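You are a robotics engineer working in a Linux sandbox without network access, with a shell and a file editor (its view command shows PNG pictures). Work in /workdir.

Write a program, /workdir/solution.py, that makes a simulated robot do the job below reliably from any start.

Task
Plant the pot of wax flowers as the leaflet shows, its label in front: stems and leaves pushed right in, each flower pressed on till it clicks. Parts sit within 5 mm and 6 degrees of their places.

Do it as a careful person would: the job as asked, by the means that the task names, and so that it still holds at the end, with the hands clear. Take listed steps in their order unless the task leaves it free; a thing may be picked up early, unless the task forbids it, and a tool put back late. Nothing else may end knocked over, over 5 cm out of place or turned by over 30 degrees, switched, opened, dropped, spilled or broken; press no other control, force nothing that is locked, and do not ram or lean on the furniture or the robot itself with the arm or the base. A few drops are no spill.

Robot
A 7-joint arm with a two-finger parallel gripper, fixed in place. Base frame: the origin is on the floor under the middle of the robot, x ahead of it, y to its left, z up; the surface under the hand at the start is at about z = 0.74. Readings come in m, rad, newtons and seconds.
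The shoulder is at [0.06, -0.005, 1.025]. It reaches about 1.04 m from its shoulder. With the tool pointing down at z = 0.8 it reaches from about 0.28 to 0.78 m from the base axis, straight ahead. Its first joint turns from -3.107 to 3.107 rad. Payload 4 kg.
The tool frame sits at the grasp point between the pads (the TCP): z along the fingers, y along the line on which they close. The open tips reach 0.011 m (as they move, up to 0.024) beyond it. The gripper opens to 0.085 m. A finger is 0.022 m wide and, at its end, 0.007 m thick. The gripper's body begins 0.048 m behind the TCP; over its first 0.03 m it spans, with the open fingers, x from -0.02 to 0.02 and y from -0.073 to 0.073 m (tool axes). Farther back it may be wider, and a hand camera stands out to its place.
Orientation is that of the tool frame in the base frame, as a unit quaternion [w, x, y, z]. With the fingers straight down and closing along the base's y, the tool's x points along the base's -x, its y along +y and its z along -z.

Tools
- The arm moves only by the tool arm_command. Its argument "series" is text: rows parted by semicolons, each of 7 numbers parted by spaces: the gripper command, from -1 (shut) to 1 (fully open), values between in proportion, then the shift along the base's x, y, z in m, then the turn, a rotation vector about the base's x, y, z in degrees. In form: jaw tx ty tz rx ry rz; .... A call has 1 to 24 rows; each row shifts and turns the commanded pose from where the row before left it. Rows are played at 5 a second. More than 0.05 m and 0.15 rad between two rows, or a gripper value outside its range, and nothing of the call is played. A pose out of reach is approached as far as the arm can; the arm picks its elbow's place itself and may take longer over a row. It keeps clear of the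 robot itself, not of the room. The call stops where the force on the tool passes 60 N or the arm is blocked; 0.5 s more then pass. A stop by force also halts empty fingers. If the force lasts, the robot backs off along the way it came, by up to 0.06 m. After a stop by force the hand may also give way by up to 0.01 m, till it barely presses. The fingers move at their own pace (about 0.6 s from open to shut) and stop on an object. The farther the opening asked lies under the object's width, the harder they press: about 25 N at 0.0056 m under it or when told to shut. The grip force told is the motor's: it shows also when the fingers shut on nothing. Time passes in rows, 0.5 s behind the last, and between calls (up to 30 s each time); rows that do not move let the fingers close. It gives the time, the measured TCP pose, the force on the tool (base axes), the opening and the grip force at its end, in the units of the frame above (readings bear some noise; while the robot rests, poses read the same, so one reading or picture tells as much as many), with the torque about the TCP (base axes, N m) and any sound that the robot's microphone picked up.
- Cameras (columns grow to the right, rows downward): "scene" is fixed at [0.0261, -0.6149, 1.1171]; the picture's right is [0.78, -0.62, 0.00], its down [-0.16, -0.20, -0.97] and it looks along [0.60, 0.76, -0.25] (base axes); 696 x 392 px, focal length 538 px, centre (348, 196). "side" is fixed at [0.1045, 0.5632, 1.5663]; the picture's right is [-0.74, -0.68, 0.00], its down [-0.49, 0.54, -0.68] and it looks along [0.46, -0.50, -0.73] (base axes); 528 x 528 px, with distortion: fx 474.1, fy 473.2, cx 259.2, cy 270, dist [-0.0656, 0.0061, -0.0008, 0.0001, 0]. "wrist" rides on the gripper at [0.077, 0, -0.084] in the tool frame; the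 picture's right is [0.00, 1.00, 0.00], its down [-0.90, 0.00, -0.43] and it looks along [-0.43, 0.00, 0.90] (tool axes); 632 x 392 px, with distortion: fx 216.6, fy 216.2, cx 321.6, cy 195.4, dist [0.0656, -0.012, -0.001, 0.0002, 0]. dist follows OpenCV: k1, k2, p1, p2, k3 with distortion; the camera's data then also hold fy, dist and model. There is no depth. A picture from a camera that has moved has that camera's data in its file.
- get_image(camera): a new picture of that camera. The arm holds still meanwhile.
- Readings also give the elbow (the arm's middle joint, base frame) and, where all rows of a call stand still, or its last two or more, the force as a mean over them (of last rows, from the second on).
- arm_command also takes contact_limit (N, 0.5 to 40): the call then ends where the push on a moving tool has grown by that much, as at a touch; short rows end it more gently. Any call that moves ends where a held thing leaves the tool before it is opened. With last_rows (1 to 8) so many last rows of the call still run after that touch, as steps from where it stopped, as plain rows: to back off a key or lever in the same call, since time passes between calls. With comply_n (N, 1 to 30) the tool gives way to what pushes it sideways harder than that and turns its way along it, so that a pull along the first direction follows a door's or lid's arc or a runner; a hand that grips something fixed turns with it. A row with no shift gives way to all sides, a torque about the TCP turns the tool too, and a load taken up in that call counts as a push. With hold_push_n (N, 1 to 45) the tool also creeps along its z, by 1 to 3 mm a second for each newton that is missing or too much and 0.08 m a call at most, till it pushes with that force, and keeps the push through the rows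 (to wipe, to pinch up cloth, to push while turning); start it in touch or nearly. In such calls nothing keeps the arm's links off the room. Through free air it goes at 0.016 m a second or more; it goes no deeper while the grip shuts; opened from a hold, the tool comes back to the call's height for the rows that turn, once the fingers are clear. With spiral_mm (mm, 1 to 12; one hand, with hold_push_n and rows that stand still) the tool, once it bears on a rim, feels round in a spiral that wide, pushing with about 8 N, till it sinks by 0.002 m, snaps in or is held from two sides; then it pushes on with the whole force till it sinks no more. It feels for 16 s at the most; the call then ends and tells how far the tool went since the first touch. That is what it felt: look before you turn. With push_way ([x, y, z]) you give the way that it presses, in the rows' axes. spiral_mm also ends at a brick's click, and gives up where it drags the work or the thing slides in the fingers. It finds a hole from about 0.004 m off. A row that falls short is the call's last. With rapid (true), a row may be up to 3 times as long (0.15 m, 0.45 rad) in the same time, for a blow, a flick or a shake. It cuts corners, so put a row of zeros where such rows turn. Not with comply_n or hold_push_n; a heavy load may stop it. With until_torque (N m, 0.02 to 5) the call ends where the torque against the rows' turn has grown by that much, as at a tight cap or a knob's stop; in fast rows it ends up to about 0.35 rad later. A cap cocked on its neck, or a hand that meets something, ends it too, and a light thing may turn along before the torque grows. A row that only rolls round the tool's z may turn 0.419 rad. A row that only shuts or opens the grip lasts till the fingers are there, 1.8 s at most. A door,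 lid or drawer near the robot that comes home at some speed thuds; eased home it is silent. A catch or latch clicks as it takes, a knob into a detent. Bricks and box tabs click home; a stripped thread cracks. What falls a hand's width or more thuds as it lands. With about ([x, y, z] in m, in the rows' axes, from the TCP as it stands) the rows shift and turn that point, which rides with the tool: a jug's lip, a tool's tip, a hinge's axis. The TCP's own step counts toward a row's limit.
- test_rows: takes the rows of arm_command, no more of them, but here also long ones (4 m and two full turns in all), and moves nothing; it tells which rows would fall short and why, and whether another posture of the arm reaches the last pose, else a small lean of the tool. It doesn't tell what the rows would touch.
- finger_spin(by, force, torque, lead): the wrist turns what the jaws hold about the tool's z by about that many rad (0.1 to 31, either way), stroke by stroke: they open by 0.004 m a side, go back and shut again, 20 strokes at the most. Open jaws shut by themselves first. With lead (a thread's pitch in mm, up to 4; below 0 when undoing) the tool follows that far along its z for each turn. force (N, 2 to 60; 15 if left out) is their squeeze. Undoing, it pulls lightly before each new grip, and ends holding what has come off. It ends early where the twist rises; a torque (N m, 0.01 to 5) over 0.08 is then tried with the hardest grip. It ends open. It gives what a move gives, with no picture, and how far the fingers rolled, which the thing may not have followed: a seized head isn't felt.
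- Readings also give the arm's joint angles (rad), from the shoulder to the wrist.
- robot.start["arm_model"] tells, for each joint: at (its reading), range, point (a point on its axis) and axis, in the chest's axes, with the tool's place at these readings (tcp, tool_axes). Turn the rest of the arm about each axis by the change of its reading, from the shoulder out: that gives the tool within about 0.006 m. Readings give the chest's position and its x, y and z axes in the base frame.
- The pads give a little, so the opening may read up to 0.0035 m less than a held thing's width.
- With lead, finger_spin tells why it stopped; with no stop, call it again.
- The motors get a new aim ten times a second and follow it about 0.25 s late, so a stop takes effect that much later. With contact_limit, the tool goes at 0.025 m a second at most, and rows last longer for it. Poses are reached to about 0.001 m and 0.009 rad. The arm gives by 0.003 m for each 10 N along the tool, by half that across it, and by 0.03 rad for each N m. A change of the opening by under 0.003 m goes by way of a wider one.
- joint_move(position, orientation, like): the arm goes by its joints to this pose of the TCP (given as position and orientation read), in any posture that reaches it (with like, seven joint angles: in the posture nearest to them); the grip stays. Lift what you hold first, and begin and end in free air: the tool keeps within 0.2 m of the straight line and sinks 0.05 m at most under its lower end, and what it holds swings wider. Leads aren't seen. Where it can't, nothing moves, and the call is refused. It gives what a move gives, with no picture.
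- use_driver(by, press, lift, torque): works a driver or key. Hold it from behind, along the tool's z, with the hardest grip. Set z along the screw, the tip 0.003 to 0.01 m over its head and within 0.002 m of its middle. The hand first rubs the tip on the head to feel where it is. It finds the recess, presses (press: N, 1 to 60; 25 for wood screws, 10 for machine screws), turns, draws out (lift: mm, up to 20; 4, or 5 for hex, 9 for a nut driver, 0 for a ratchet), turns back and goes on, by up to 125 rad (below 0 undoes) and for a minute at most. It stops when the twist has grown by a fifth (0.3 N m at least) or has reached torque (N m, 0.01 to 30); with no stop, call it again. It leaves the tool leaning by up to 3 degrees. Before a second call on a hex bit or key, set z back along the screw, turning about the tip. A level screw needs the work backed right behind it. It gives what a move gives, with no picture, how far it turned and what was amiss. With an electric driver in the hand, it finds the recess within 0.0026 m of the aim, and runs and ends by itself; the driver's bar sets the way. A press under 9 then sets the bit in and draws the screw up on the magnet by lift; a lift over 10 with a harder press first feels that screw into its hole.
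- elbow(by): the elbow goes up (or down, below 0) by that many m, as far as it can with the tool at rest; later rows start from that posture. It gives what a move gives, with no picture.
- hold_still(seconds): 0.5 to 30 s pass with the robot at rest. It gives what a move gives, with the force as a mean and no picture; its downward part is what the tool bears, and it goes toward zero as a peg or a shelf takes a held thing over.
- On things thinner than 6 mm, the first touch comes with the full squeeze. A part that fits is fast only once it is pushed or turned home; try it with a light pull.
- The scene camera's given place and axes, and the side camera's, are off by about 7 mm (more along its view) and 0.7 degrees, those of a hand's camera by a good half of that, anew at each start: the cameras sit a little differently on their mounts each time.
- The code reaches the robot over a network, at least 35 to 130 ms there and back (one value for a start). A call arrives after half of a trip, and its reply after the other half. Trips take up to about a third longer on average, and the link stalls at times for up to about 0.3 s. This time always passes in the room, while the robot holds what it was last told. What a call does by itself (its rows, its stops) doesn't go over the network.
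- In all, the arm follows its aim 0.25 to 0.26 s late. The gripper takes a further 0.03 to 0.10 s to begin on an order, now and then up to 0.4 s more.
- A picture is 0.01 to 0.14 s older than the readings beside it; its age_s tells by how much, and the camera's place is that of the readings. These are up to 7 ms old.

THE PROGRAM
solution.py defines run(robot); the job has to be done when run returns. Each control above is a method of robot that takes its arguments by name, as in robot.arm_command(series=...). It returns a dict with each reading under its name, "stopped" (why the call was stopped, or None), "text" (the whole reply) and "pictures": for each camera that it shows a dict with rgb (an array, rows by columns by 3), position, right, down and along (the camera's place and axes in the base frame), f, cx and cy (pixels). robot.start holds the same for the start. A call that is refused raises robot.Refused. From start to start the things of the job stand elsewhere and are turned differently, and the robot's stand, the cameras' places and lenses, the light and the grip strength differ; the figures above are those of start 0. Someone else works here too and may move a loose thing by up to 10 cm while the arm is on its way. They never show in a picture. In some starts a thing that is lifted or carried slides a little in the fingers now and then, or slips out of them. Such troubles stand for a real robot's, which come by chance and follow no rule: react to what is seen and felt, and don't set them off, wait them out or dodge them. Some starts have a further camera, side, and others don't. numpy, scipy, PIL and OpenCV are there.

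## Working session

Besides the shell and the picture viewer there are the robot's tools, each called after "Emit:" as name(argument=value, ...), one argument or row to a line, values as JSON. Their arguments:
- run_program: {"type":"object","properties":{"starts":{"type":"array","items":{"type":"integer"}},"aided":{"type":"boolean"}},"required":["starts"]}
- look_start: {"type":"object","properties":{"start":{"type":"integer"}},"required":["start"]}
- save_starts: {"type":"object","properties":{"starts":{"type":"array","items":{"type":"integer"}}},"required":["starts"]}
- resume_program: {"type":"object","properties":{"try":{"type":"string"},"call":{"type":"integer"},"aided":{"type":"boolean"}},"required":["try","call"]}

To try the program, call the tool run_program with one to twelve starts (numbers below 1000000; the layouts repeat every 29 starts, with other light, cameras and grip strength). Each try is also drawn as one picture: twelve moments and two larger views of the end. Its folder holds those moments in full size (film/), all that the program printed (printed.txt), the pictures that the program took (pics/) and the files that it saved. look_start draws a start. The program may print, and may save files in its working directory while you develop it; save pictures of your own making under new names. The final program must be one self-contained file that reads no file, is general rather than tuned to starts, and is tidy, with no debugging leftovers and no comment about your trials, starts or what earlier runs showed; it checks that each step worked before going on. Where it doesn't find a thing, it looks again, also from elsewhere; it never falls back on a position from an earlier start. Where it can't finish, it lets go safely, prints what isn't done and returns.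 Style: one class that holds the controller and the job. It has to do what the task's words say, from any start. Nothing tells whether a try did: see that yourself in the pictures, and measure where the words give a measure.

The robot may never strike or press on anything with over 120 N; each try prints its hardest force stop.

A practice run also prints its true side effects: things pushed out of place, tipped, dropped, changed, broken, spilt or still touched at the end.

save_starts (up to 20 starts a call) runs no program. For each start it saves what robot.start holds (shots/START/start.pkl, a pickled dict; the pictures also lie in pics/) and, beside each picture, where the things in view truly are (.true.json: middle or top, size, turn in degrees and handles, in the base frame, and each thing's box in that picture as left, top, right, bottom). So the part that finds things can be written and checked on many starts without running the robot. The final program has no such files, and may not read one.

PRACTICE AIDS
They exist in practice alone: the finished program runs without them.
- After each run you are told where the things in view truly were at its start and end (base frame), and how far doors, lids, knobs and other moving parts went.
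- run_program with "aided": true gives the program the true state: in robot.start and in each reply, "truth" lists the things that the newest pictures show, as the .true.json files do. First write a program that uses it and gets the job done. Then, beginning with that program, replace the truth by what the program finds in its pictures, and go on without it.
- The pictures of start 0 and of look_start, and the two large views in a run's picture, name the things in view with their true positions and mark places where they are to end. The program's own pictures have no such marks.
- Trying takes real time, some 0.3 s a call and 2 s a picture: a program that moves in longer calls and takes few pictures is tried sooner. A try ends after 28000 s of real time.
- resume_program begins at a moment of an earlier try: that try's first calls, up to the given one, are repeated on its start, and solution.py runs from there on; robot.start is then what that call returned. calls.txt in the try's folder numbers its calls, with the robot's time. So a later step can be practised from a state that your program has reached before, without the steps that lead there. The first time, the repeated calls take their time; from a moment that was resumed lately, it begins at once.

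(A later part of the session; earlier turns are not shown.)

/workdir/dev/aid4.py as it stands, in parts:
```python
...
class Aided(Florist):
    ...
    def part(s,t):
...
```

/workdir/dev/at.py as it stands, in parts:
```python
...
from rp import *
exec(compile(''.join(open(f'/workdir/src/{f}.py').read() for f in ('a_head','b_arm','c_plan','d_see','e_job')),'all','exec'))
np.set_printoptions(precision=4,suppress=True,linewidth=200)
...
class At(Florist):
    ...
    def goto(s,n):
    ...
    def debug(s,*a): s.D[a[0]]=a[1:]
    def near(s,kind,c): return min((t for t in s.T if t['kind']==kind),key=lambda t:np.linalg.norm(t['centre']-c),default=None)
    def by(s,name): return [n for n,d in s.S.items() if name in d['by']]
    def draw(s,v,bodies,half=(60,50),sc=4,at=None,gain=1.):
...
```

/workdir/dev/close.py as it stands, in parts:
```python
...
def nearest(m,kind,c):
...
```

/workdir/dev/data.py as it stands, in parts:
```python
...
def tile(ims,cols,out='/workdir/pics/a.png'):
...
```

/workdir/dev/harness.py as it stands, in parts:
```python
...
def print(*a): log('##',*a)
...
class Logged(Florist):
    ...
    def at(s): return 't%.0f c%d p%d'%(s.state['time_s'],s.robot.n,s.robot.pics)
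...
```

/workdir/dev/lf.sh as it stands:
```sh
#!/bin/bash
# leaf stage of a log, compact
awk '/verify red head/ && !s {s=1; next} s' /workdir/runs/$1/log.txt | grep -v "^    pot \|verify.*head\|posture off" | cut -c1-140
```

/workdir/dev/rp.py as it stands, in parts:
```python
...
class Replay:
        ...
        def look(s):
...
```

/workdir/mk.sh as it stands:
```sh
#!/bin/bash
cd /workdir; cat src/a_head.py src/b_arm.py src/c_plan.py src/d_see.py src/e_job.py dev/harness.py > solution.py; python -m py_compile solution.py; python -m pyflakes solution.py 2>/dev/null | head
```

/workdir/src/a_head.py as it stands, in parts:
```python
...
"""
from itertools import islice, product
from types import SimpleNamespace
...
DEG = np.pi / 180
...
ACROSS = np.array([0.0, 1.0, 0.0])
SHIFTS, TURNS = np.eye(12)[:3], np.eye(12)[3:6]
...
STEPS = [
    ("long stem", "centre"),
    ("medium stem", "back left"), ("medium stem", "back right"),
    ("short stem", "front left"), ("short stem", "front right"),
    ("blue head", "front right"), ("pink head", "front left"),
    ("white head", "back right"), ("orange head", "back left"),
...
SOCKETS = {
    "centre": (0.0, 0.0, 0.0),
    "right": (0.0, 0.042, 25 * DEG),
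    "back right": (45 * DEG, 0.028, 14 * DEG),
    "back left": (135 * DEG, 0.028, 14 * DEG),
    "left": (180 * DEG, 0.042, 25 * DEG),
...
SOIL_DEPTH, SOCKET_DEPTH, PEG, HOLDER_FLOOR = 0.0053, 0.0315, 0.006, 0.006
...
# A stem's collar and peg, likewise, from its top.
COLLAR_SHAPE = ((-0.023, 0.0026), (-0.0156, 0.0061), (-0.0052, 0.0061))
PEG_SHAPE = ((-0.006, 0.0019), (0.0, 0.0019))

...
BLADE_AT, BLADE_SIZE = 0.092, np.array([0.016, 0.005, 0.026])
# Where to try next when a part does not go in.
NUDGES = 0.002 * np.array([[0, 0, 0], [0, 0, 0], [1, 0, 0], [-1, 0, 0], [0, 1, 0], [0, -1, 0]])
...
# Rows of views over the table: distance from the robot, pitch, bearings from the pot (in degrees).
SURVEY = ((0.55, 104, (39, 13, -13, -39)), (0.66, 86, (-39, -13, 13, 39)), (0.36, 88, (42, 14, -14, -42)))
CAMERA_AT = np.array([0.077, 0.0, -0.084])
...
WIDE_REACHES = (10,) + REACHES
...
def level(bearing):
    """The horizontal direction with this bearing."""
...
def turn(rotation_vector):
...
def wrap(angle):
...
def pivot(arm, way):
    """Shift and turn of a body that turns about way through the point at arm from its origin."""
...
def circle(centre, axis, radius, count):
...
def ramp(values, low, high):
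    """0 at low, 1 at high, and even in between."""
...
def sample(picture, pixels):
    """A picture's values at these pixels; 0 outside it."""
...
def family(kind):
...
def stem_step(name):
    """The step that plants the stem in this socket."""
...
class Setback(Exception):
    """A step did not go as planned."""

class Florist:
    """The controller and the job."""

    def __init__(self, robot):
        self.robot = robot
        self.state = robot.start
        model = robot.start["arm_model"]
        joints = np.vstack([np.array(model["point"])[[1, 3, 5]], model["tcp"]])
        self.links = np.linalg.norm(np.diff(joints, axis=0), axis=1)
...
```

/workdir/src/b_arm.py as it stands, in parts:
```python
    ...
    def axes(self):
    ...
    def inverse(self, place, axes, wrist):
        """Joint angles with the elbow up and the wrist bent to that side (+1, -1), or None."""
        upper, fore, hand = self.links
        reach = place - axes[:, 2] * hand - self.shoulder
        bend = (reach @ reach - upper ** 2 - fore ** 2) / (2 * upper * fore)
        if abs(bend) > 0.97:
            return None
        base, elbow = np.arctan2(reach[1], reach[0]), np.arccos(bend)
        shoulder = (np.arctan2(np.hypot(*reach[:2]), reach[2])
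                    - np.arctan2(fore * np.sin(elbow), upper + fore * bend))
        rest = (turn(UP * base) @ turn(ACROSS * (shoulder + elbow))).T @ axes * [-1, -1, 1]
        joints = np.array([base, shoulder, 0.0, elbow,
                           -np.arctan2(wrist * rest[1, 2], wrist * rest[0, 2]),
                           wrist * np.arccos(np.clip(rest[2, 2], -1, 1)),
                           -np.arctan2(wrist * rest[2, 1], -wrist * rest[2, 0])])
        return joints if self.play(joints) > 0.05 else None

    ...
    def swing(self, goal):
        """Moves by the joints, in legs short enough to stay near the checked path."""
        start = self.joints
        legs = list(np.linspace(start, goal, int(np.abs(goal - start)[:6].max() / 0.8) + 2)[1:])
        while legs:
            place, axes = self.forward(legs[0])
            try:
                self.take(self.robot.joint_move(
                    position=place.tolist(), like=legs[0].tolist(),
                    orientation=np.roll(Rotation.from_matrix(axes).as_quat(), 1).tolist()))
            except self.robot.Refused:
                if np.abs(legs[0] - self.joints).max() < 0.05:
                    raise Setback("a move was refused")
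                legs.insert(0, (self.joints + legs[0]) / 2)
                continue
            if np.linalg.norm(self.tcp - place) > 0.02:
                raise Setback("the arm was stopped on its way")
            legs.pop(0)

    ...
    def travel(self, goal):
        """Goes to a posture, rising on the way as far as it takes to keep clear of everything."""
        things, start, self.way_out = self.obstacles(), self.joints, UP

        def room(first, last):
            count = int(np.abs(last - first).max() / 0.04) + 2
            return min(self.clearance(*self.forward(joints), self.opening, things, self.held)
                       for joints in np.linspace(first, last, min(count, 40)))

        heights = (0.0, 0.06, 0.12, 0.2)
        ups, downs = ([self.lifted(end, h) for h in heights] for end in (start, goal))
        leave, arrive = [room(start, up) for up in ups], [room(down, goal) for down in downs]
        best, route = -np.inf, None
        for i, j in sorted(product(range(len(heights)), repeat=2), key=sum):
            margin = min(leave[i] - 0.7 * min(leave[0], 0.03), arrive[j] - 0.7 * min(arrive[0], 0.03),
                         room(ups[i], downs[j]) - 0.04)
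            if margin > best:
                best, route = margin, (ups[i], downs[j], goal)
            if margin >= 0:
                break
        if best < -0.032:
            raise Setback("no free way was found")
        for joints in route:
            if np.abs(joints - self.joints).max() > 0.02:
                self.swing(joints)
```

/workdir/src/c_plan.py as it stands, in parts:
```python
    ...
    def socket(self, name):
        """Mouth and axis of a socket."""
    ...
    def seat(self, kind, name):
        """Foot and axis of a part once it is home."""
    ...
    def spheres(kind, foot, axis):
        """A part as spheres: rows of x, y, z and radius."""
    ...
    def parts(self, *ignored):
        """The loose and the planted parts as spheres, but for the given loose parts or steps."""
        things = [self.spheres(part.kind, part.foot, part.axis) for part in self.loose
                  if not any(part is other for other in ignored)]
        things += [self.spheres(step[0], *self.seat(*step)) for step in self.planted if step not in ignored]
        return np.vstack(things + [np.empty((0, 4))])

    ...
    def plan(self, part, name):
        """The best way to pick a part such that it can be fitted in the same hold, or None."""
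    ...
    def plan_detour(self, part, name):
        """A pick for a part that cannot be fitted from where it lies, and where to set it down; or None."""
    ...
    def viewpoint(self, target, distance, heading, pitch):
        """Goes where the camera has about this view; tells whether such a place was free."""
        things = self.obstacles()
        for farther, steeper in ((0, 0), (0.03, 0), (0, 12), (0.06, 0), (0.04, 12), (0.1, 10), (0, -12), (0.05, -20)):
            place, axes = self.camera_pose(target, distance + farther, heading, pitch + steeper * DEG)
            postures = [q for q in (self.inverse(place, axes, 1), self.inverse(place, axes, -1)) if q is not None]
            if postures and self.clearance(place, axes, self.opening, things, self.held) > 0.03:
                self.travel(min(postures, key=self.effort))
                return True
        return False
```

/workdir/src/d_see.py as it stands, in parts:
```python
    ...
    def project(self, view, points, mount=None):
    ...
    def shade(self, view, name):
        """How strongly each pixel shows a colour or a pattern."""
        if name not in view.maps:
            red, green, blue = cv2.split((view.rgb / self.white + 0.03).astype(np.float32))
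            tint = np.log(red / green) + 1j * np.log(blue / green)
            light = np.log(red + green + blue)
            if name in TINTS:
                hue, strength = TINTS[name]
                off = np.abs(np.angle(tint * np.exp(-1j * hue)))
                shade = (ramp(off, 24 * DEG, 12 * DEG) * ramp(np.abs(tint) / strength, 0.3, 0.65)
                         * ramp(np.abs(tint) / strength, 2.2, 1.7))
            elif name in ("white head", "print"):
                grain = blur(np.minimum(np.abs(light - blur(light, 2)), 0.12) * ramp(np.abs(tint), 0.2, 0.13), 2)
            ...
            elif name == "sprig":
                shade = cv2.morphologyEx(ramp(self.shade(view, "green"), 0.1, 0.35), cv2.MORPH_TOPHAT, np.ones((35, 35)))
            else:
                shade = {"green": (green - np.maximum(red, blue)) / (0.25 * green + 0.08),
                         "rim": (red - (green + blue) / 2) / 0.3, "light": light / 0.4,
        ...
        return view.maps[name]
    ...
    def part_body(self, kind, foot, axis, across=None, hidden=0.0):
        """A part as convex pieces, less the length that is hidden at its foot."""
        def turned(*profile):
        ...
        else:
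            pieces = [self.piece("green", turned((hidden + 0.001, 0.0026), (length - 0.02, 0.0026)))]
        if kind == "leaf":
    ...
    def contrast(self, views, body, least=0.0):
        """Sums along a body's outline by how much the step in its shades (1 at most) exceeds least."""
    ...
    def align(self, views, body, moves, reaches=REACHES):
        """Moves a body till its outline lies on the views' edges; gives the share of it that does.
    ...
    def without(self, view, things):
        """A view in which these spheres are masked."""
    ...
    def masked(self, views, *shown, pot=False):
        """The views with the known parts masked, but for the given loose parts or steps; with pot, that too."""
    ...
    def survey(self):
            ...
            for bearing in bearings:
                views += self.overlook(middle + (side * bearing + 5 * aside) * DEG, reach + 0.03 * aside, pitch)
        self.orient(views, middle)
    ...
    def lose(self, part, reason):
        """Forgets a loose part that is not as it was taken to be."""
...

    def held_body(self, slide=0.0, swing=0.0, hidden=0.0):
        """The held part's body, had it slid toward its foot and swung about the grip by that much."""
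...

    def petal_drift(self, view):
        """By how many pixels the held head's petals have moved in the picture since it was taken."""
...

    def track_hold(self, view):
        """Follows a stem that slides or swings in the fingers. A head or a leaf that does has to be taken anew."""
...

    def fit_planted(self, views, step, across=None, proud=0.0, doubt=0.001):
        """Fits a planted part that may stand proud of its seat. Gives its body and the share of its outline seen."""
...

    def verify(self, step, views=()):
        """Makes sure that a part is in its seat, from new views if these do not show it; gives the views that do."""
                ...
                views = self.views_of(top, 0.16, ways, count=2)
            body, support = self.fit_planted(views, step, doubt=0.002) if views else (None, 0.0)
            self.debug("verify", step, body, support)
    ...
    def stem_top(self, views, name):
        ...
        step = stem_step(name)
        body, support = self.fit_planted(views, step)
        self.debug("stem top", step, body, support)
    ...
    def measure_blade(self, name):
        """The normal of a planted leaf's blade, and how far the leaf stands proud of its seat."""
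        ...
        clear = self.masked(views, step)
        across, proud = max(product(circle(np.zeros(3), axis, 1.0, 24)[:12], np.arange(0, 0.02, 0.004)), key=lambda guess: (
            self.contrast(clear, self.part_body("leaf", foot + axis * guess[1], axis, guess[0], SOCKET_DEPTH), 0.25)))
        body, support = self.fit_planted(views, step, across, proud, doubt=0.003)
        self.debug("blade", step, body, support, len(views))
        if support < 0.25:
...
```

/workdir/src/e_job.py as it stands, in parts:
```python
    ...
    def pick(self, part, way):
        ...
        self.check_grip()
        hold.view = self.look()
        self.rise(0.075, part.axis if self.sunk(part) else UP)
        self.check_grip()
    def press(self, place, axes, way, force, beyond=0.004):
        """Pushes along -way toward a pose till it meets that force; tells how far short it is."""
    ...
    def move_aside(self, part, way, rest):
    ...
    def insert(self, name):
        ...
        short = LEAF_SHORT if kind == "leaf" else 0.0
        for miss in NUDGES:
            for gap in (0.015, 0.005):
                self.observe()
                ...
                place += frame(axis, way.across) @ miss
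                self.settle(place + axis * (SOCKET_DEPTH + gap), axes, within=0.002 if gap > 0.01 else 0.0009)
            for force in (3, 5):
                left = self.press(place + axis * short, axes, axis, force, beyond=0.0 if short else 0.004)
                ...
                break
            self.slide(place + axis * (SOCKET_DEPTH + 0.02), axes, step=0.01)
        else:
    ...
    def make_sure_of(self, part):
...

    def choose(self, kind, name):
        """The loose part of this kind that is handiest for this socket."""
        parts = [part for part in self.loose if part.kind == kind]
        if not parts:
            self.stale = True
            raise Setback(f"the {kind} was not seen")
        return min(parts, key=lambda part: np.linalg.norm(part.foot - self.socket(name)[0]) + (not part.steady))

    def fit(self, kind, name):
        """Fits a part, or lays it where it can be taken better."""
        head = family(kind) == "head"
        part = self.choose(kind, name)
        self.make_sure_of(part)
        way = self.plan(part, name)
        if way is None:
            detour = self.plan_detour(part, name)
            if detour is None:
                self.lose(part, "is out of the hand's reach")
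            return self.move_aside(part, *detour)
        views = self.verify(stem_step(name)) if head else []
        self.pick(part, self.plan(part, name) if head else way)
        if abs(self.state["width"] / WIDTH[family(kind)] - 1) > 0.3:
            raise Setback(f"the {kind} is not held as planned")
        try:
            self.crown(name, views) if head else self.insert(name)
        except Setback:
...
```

```bash
cd /workdir; cat > /tmp/ed.py <<'EOF'
def sub(f,old,new,count=1):
    p=f'/workdir/src/{f}.py'; s=open(p).read()
    assert old in s,(f,old)
    assert count==0 or s.count(old)==count,(f,old,s.count(old))
    open(p,'w').write(s.replace(old,new))
def between(f,a,b,new):
    p=f'/workdir/src/{f}.py'; s=open(p).read(); i=s.index(a); j=s.index(b,i) if b else len(s)
    open(p,'w').write(s[:i]+new+s[j:])
EOF
python - <<'EOF'
exec(open('/tmp/ed.py').read())
sub('a_head','COLLAR_SHAPE = ((-0.023, 0.0026), (-0.0156, 0.0061), (-0.0052, 0.0061))','COLLAR_SHAPE = ((-0.023, 0.0028), (-0.0156, 0.0063), (-0.0052, 0.0063))')
sub('a_head','PEG_SHAPE = ((-0.006, 0.0019), (0.0, 0.0019))','PEG_SHAPE = ((-0.006, 0.002), (0.0, 0.002))')
sub('a_head','(0.36, 88, (42','(0.36, 80, (42')
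between('a_head','# Where to try next','TRIES','''# Where to aim, try by try, when a part does not go in. The camera leaves a rod's foot in doubt along x only.
ROD_NUDGES = 0.0025 * np.outer([0, 0, 1, -1, 2, -2], [1, 0, 0])
HEAD_NUDGES = 0.001 * np.array([[0, 0, 0], [0, 0, 0], [2, 0, 0], [-2, 0, 0], [1, 2, 0], [-1, -2, 0], [-1, 2, 0], [1, -2, 0]])
''')
sub('a_head','''class Florist:''','''class NoWay(Setback):
    """The arm cannot get to a place."""


class Florist:''')
sub('b_arm','if abs(bend) > 0.97:','if abs(bend) > 0.97 or np.hypot(*reach[:2]) < 0.235:')
sub('b_arm','Setback("a move was refused")','NoWay("a move was refused")')
sub('b_arm','Setback("no free way was found")','NoWay("no free way was found")')
sub('c_plan','''                self.travel(min(postures, key=self.effort))
                return True
''','''                with suppress(NoWay):
                    self.travel(min(postures, key=self.effort))
                    return True
''')
sub('a_head','from itertools','from contextlib import suppress\nfrom itertools')
sub('c_plan','''        things += [self.spheres(step[0], *self.seat(*step)) for step in self.planted if step not in ignored]
''','''        planted = [self.spheres(step[0], *self.seat(*step)) for step in self.planted if step not in ignored]
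        things += [part[part[:, 2] > self.pot[2]] for part in planted]
''')
sub('d_see','''                shade = cv2.morphologyEx(ramp(self.shade(view, "green"), 0.1, 0.35), cv2.MORPH_TOPHAT, np.ones((35, 35)))
''','''                shade = ramp((green - np.maximum(red, blue)) / (0.25 * green + 0.08), 0.1, 0.35)
                shade = cv2.morphologyEx(shade, cv2.MORPH_TOPHAT, np.ones((35, 35)))
''')
sub('d_see','{"green": (green - np.maximum(red, blue)) / (0.25 * green + 0.08),','{"green": (green - np.maximum(red, blue)) / 0.17,')
sub('d_see','turned((hidden + 0.001, 0.0026), (length - 0.02, 0.0026))','turned((hidden + 0.001, 0.0028), (length - 0.02, 0.0028))')
sub('d_see','reach + 0.03 * aside','reach + 0.02 * abs(aside)')
between('d_see','    def held_body(','    def petal_drift','''    def held_body(self, slide=0.0, swing=0.0):
        """The held part's body, had it slid toward its foot and swung about the grip by that much."""
        hold = self.held
        axis = turn(ACROSS * swing) @ hold.axis
        foot = hold.foot + hold.axis * hold.at - axis * (hold.at + slide)
        return self.part_body(hold.kind, self.tcp + self.axes @ foot, self.axes @ axis, self.axes @ np.cross(axis, ACROSS))

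''')
between('d_see','    def track_hold(','    def fit_planted','''    def fit_rod(self, view, sliding, swinging):
        """Corrects the hold of a stem or leaf that may have slid or swung, if its foot shows against a clear ground."""
        hold, body = self.held, self.held_body()
        view = self.without(view, self.parts() + [0, 0, 0, 0.003])
        if sample(view.free, self.project(view, body.place + np.outer([-0.003, 0.003], body.axes[:, 2]))).min() < 0.99:
            return
        guesses = product(np.arange(-6, 7, 2) * 0.001 if sliding else [0], np.arange(-16, 17) * DEG if swinging else [0])
        slide, swing = max(guesses, key=lambda guess: (
            self.contrast([view], self.held_body(*guess), 0.3) - 400 * abs(guess[0]) - 25 * abs(guess[1])))
        body = self.held_body(slide, swing)
        grip = body.axes[:, 2] * hold.at
        support = self.align([view], body, [
            self.axes[:, 1] * 0.0007, 0.01 * pivot(grip, body.axes[:, 1]), body.axes[:, 2] * 0.0015 * sliding,
            self.axes[:, 0] * 0.001 * sliding * swinging, 0.03 * pivot(grip, self.axes[:, 1]) * swinging], (2.5, 1.5, 1))
        self.debug("hold", support, slide, swing / DEG, ((body.place - self.tcp) @ self.axes - hold.foot) * 1000)
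        if support > 0.4:
            hold.foot, hold.axis = (body.place - self.tcp) @ self.axes, body.axes[:, 2] @ self.axes

    def track_hold(self, view):
        """Follows a part that shifts in the fingers. A head or leaf that shifts far has to be taken anew."""
        hold = self.held
        if family(hold.kind) == "head":
            slid = self.petal_drift(view) > 2.5
        else:
            self.fit_rod(view, sliding=hold.kind != "leaf", swinging=True)
            slid = hold.kind == "leaf" and np.linalg.norm(hold.axis - hold.first_axis) > 8 * DEG
        if slid:
            raise Setback(f"the {hold.kind} has slid in the fingers")

    def is_inside(self, name):
        """Whether something green rises from a socket."""
        view, (mouth, axis) = self.look(), self.socket(name)
        green = sample(self.shade(view, "green"), self.project(view, mouth + np.outer(np.arange(3, 11) * 0.001, axis)))
        self.debug("inside", green.mean())
        return green.mean() > 0.1

''')
between('d_see','    def fit_planted(','    def verify','''    def planted_body(self, step, across=None, proud=0.0, lean=0.0):
        """The body of a planted part that stands proud of its seat and leans outward by that much."""
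        foot, axis = self.seat(*step)
        middle = self.socket(step[1])[0] - axis * (SOCKET_DEPTH - proud) / 2
        leaning = turn(level(self.pot_yaw + SOCKETS[step[1]][0] + np.pi / 2) * lean)
        return self.part_body(step[0], middle + leaning @ (foot + axis * proud - middle), leaning @ axis, across,
                              hidden=SOCKET_DEPTH - proud + 0.002)

    def fit_planted(self, views, step, doubt, *guess):
        """Fits a planted part whose height is in that much doubt. Gives its body and the share of its outline seen."""
        body, (mouth, axis) = self.planted_body(step, *guess), self.socket(step[1])
        arm = mouth - axis * SOCKET_DEPTH / 2 - body.place
        moves = [*(0.025 * pivot(arm, way) for way in body.axes.T[:2]), *SHIFTS[:2] * 0.0005,
                 axis * doubt, np.r_[0, 0, 0, body.axes[:, 2] * 0.1 * (step[0] == "leaf")]]
        return body, self.align(self.masked(views, step, stem_step(step[1])), body, moves, WIDE_REACHES)

''')
sub('d_see','self.fit_planted(views, step, doubt=0.002)','self.fit_planted(views, step, 0.002)')
sub('d_see','''self.fit_planted(views, step)''','''self.fit_planted(views, step, 0.0007)''')
between('d_see','        across, proud = max(product','        self.debug("blade"','''        guesses = sorted(product(circle(np.zeros(3), axis, 1.0, 24)[:12], np.arange(0, 0.025, 0.006), np.array([1, 3, 6]) * DEG),
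                         key=lambda guess: -self.contrast(clear, self.planted_body(step, *guess), 0.25))
        body, support = max((self.fit_planted(views, step, 0.003, *guess) for guess in guesses[:6]), key=lambda fit: fit[1])
''')
sub('e_job','''        hold.view = self.look()
''','''        hold.view, hold.first_axis = self.look(), hold.axis
        if part.kind == "leaf":
            self.fit_rod(hold.view, sliding=True, swinging=False)
''')
sub('e_job','''        for miss in NUDGES:
            for gap in (0.015, 0.005):''','''        for miss in ROD_NUDGES:
            for gap in (0.015, 0.006, 0.005):''')
sub('e_job','within=0.002 if gap > 0.01 else 0.0009','within=0.002 if gap > 0.005 else 0.0009')
sub('e_job','for miss in NUDGES:','for miss in HEAD_NUDGES:')
EOF
./mk.sh; cat > /tmp/l3.py <<'EOF'
exec(open('dev/at.py').read())
for r in ('027_start0','027_start32','027_start44','027_start57'):
    s=At(r); N=s.by('measure_blade'); print(r)
    G=[]
    for n in N:
        if G and G[-1][-1]==n-1: G[-1].append(n)
        else: G.append([n])
    for g in G:
        V=[s.goto(n) for n in g]; s.views_of=lambda *a,**k:V; s.grip=lambda o:None; name=s.planted[-1][1]; t0=time.time()
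        nm,proud=s.measure_blade(name); f,axis=s.seat('leaf',name); front=level(s.pot_yaw-np.pi/2); nm=nm*np.sign(nm@front); t=s.near('leaf',f+axis*.06)
        print('  %.2f'%s.D['blade'][2],len(V),'err %.1f proud %.1f'%(np.arctan2(np.cross(nm,front)@axis,nm@front)/DEG,proud*1000),'true %.0f %.1f'%(-wrap(2*(t['yaw']*DEG-s.pot_yaw))/2/DEG,(t['centre']-f-axis*.059)@axis*1000),'%.1fs'%(time.time()-t0))
    I=[];O=[]
    for n in s.by('is_inside'):
        s.goto(n); name=[nm for k,nm in STEPS if (k,nm) not in s.planted][0]; s.is_inside(name); I.append(s.D['inside'][0])
        s.goto(n-1); s.is_inside(name); O.append(s.D['inside'][0])
    print('  in',np.round(I,2),'out',np.round(O,2))
EOF
python /tmp/l3.py
```

```text
027_start0
  0.90 3 err -56.2 proud 2.8 true -59 1.5 0.4s
  0.94 3 err 1.3 proud 1.3 true 0 1.0 0.4s
  0.97 3 err 80.5 proud 5.8 true 81 4.0 0.4s
  0.97 3 err -2.7 proud 0.8 true -1 0.5 0.4s
  in [1.01 0.86 0.68 0.89 0.53 0.52 0.26 0.24] out [-0.65 -0.51 -0.68 -0.21 -0.44 -0.39 -0.4  -0.57]
027_start32
  0.96 3 err -80.5 proud 4.6 true -81 1.8 0.4s
  0.95 3 err -1.8 proud 1.9 true -1 1.4 0.4s
  0.96 3 err -70.2 proud 3.0 true -75 1.4 0.4s
  0.96 3 err -1.7 proud 1.6 true 0 1.1 0.3s
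  in [ 0.81  0.96  0.78  0.58  0.79 -0.17  0.29] out [-0.65 -0.71 -0.64 -0.3  -0.49  0.25 -0.55]
027_start44
  0.95 3 err 86.8 proud 12.2 true 88 11.4 0.4s
  0.96 3 err 0.9 proud 2.1 true 2 1.1 0.4s
  0.96 3 err -79.9 proud 16.6 true -81 13.4 0.4s
  0.94 3 err 3.0 proud 1.2 true 4 1.0 0.4s
  in [0.88 1.09 0.65 0.75 0.88 0.32 0.38] out [-0.67 -0.39 -0.38 -0.34 -0.75 -0.46 -0.55]
027_start57
  0.96 3 err 72.3 proud 20.2 true 75 18.5 0.4s
  0.92 3 err 77.9 proud 12.2 true 80 11.9 0.4s
  0.95 3 err 1.2 proud 1.4 true 0 1.0 0.4s
  0.95 3 err 84.1 proud 10.5 true 82 7.5 0.4s
  0.93 3 err 0.1 proud 1.5 true -1 1.5 0.4s
  in [0.68 1.07 0.93 0.7  0.87 0.28 0.37] out [-0.43 -0.79 -0.69 -0.35 -0.67 -0.48 -0.65]
```

```bash
cd /workdir; cat > /tmp/l4.py <<'EOF'
exec(open('dev/at.py').read())
ims=[]
for r in ('027_start32','027_start0'):
    s=At(r)
    for n in s.by('is_inside')[-2:]:
      for k in (n-1,n):
        v=s.goto(k); name=[nm for k,nm in STEPS if (k,nm) not in s.planted][0]; m,a=s.socket(name)
        im=s.draw(v,[],(30,30),6,at=m,gain=1.5); c=s.project(v,m).round()+.5
        for q in (s.project(v,m+np.outer(np.arange(3,11)*.001,a))-c+30)*6: cv2.circle(im,q.astype(int).tolist(),1,(255,0,255),-1)
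        ims.append(im)
tile(ims,4)
EOF
python /tmp/l4.py; dev/lf.sh 027_start32 | grep -v tracked | head -24
```

```text
leaf t732 c515 p143 lean 90 at 0.058 skew 0 room 13.5 cost 0.4
  set down [0.585 0.196 0.745] [-0.94 -0.35 -0.  ] t749 c529 p147
  press 2 [0.8 -0.5 20.1] [0.7 0.3 0.1] [-0.1, -0.2, -0.5] True
leaf t766 c536 p147 lean 90 at 0.058 skew 0 room 38.9 cost 0.0
  set down [0.48  0.443 0.745] [-0.69 -0.73 -0.  ] t785 c549 p151
  press 2 [1.0 -1.2 20.2] [-0.8 0.7 1.0] [-0.1, -0.1, 0.5] True
  inspected leaf True [-0.8 0.1 0.0] tilt 90/90 yaw -0 0.99 3 t820 c563 p154
leaf t820 c563 p154 lean 50 at 0.058 skew 0 room 29.5 cost 0.6
## Setback: the leaf is not where it was.
   t829 c570 p156
  refused joint_move it found no way there; nothing moved
  refused joint_move it found no way there; nothing moved
  refused joint_move it found no way there; nothing moved
  refused joint_move it found no way there; nothing moved
  refused joint_move it found no way there; nothing moved
## Setback: a move was refused.
   t866 c607 p167
  refused joint_move it found no way there; nothing moved
  refused joint_move it found no way there; nothing moved
  refused joint_move it found no way there; nothing moved
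  refused joint_move it found no way there; nothing moved
  refused joint_move it found no way there; nothing moved
## Setback: a move was refused.
   t903 c642 p175
```

View /workdir/pics/a.png

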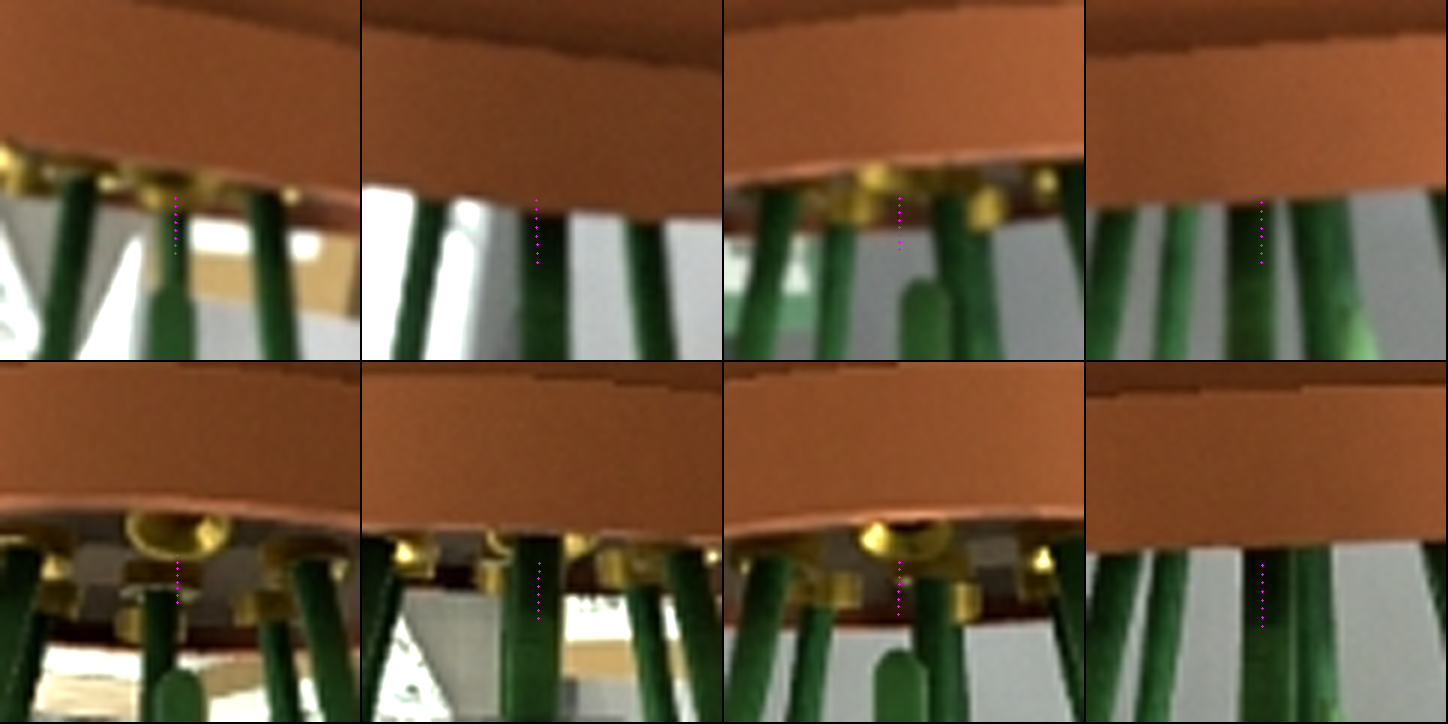

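```bash
cd /workdir; python - <<'EOF'
exec(open('/tmp/ed.py').read())
between('d_see','    def is_inside','    def planted_body','')
sub('e_job','for gap in (0.015, 0.006, 0.005):','for gap in (0.015, 0.005):')
between('e_job','''            for force in (3, 5):''','''            self.slide(place + axis * (SOCKET_DEPTH + 0.02)''','''            if any(self.press(place + axis * short, axes, axis, force, 0.0 if short else 0.004) < 0.004 for force in (3, 5)):
                break
''')
between('e_job','    def choose(','        views = self.verify(stem_step','''    def choose(self, kind, name):
        """The nearest loose part of this kind that can be fitted from where it lies; if none can, the nearest."""
        parts = sorted((part for part in self.loose if part.kind == kind),
                       key=lambda part: np.linalg.norm(part.foot - self.socket(name)[0]))
        if not parts:
            self.stale = True
            raise Setback(f"the {kind} was not seen")
        for part in parts:
            self.make_sure_of(part)
            way = self.plan(part, name)
            if way is not None:
                return part, way
        return parts[0], None

    def fit(self, kind, name):
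        """Fits a part, or lays it where it can be taken better."""
        head = family(kind) == "head"
        part, way = self.choose(kind, name)
        if way is None:
            detour = self.plan_detour(part, name)
            if detour is None:
                self.lose(part, "is out of the hand's reach")
            return self.move_aside(part, *detour)
''')
sub('e_job','''            raise Setback(f"the {kind} is not held as planned")
''','''            raise Setback(f"the {kind} is not held as planned")
        self.track_hold(self.look())
''')
EOF
./mk.sh
```

```text
(no output)
```

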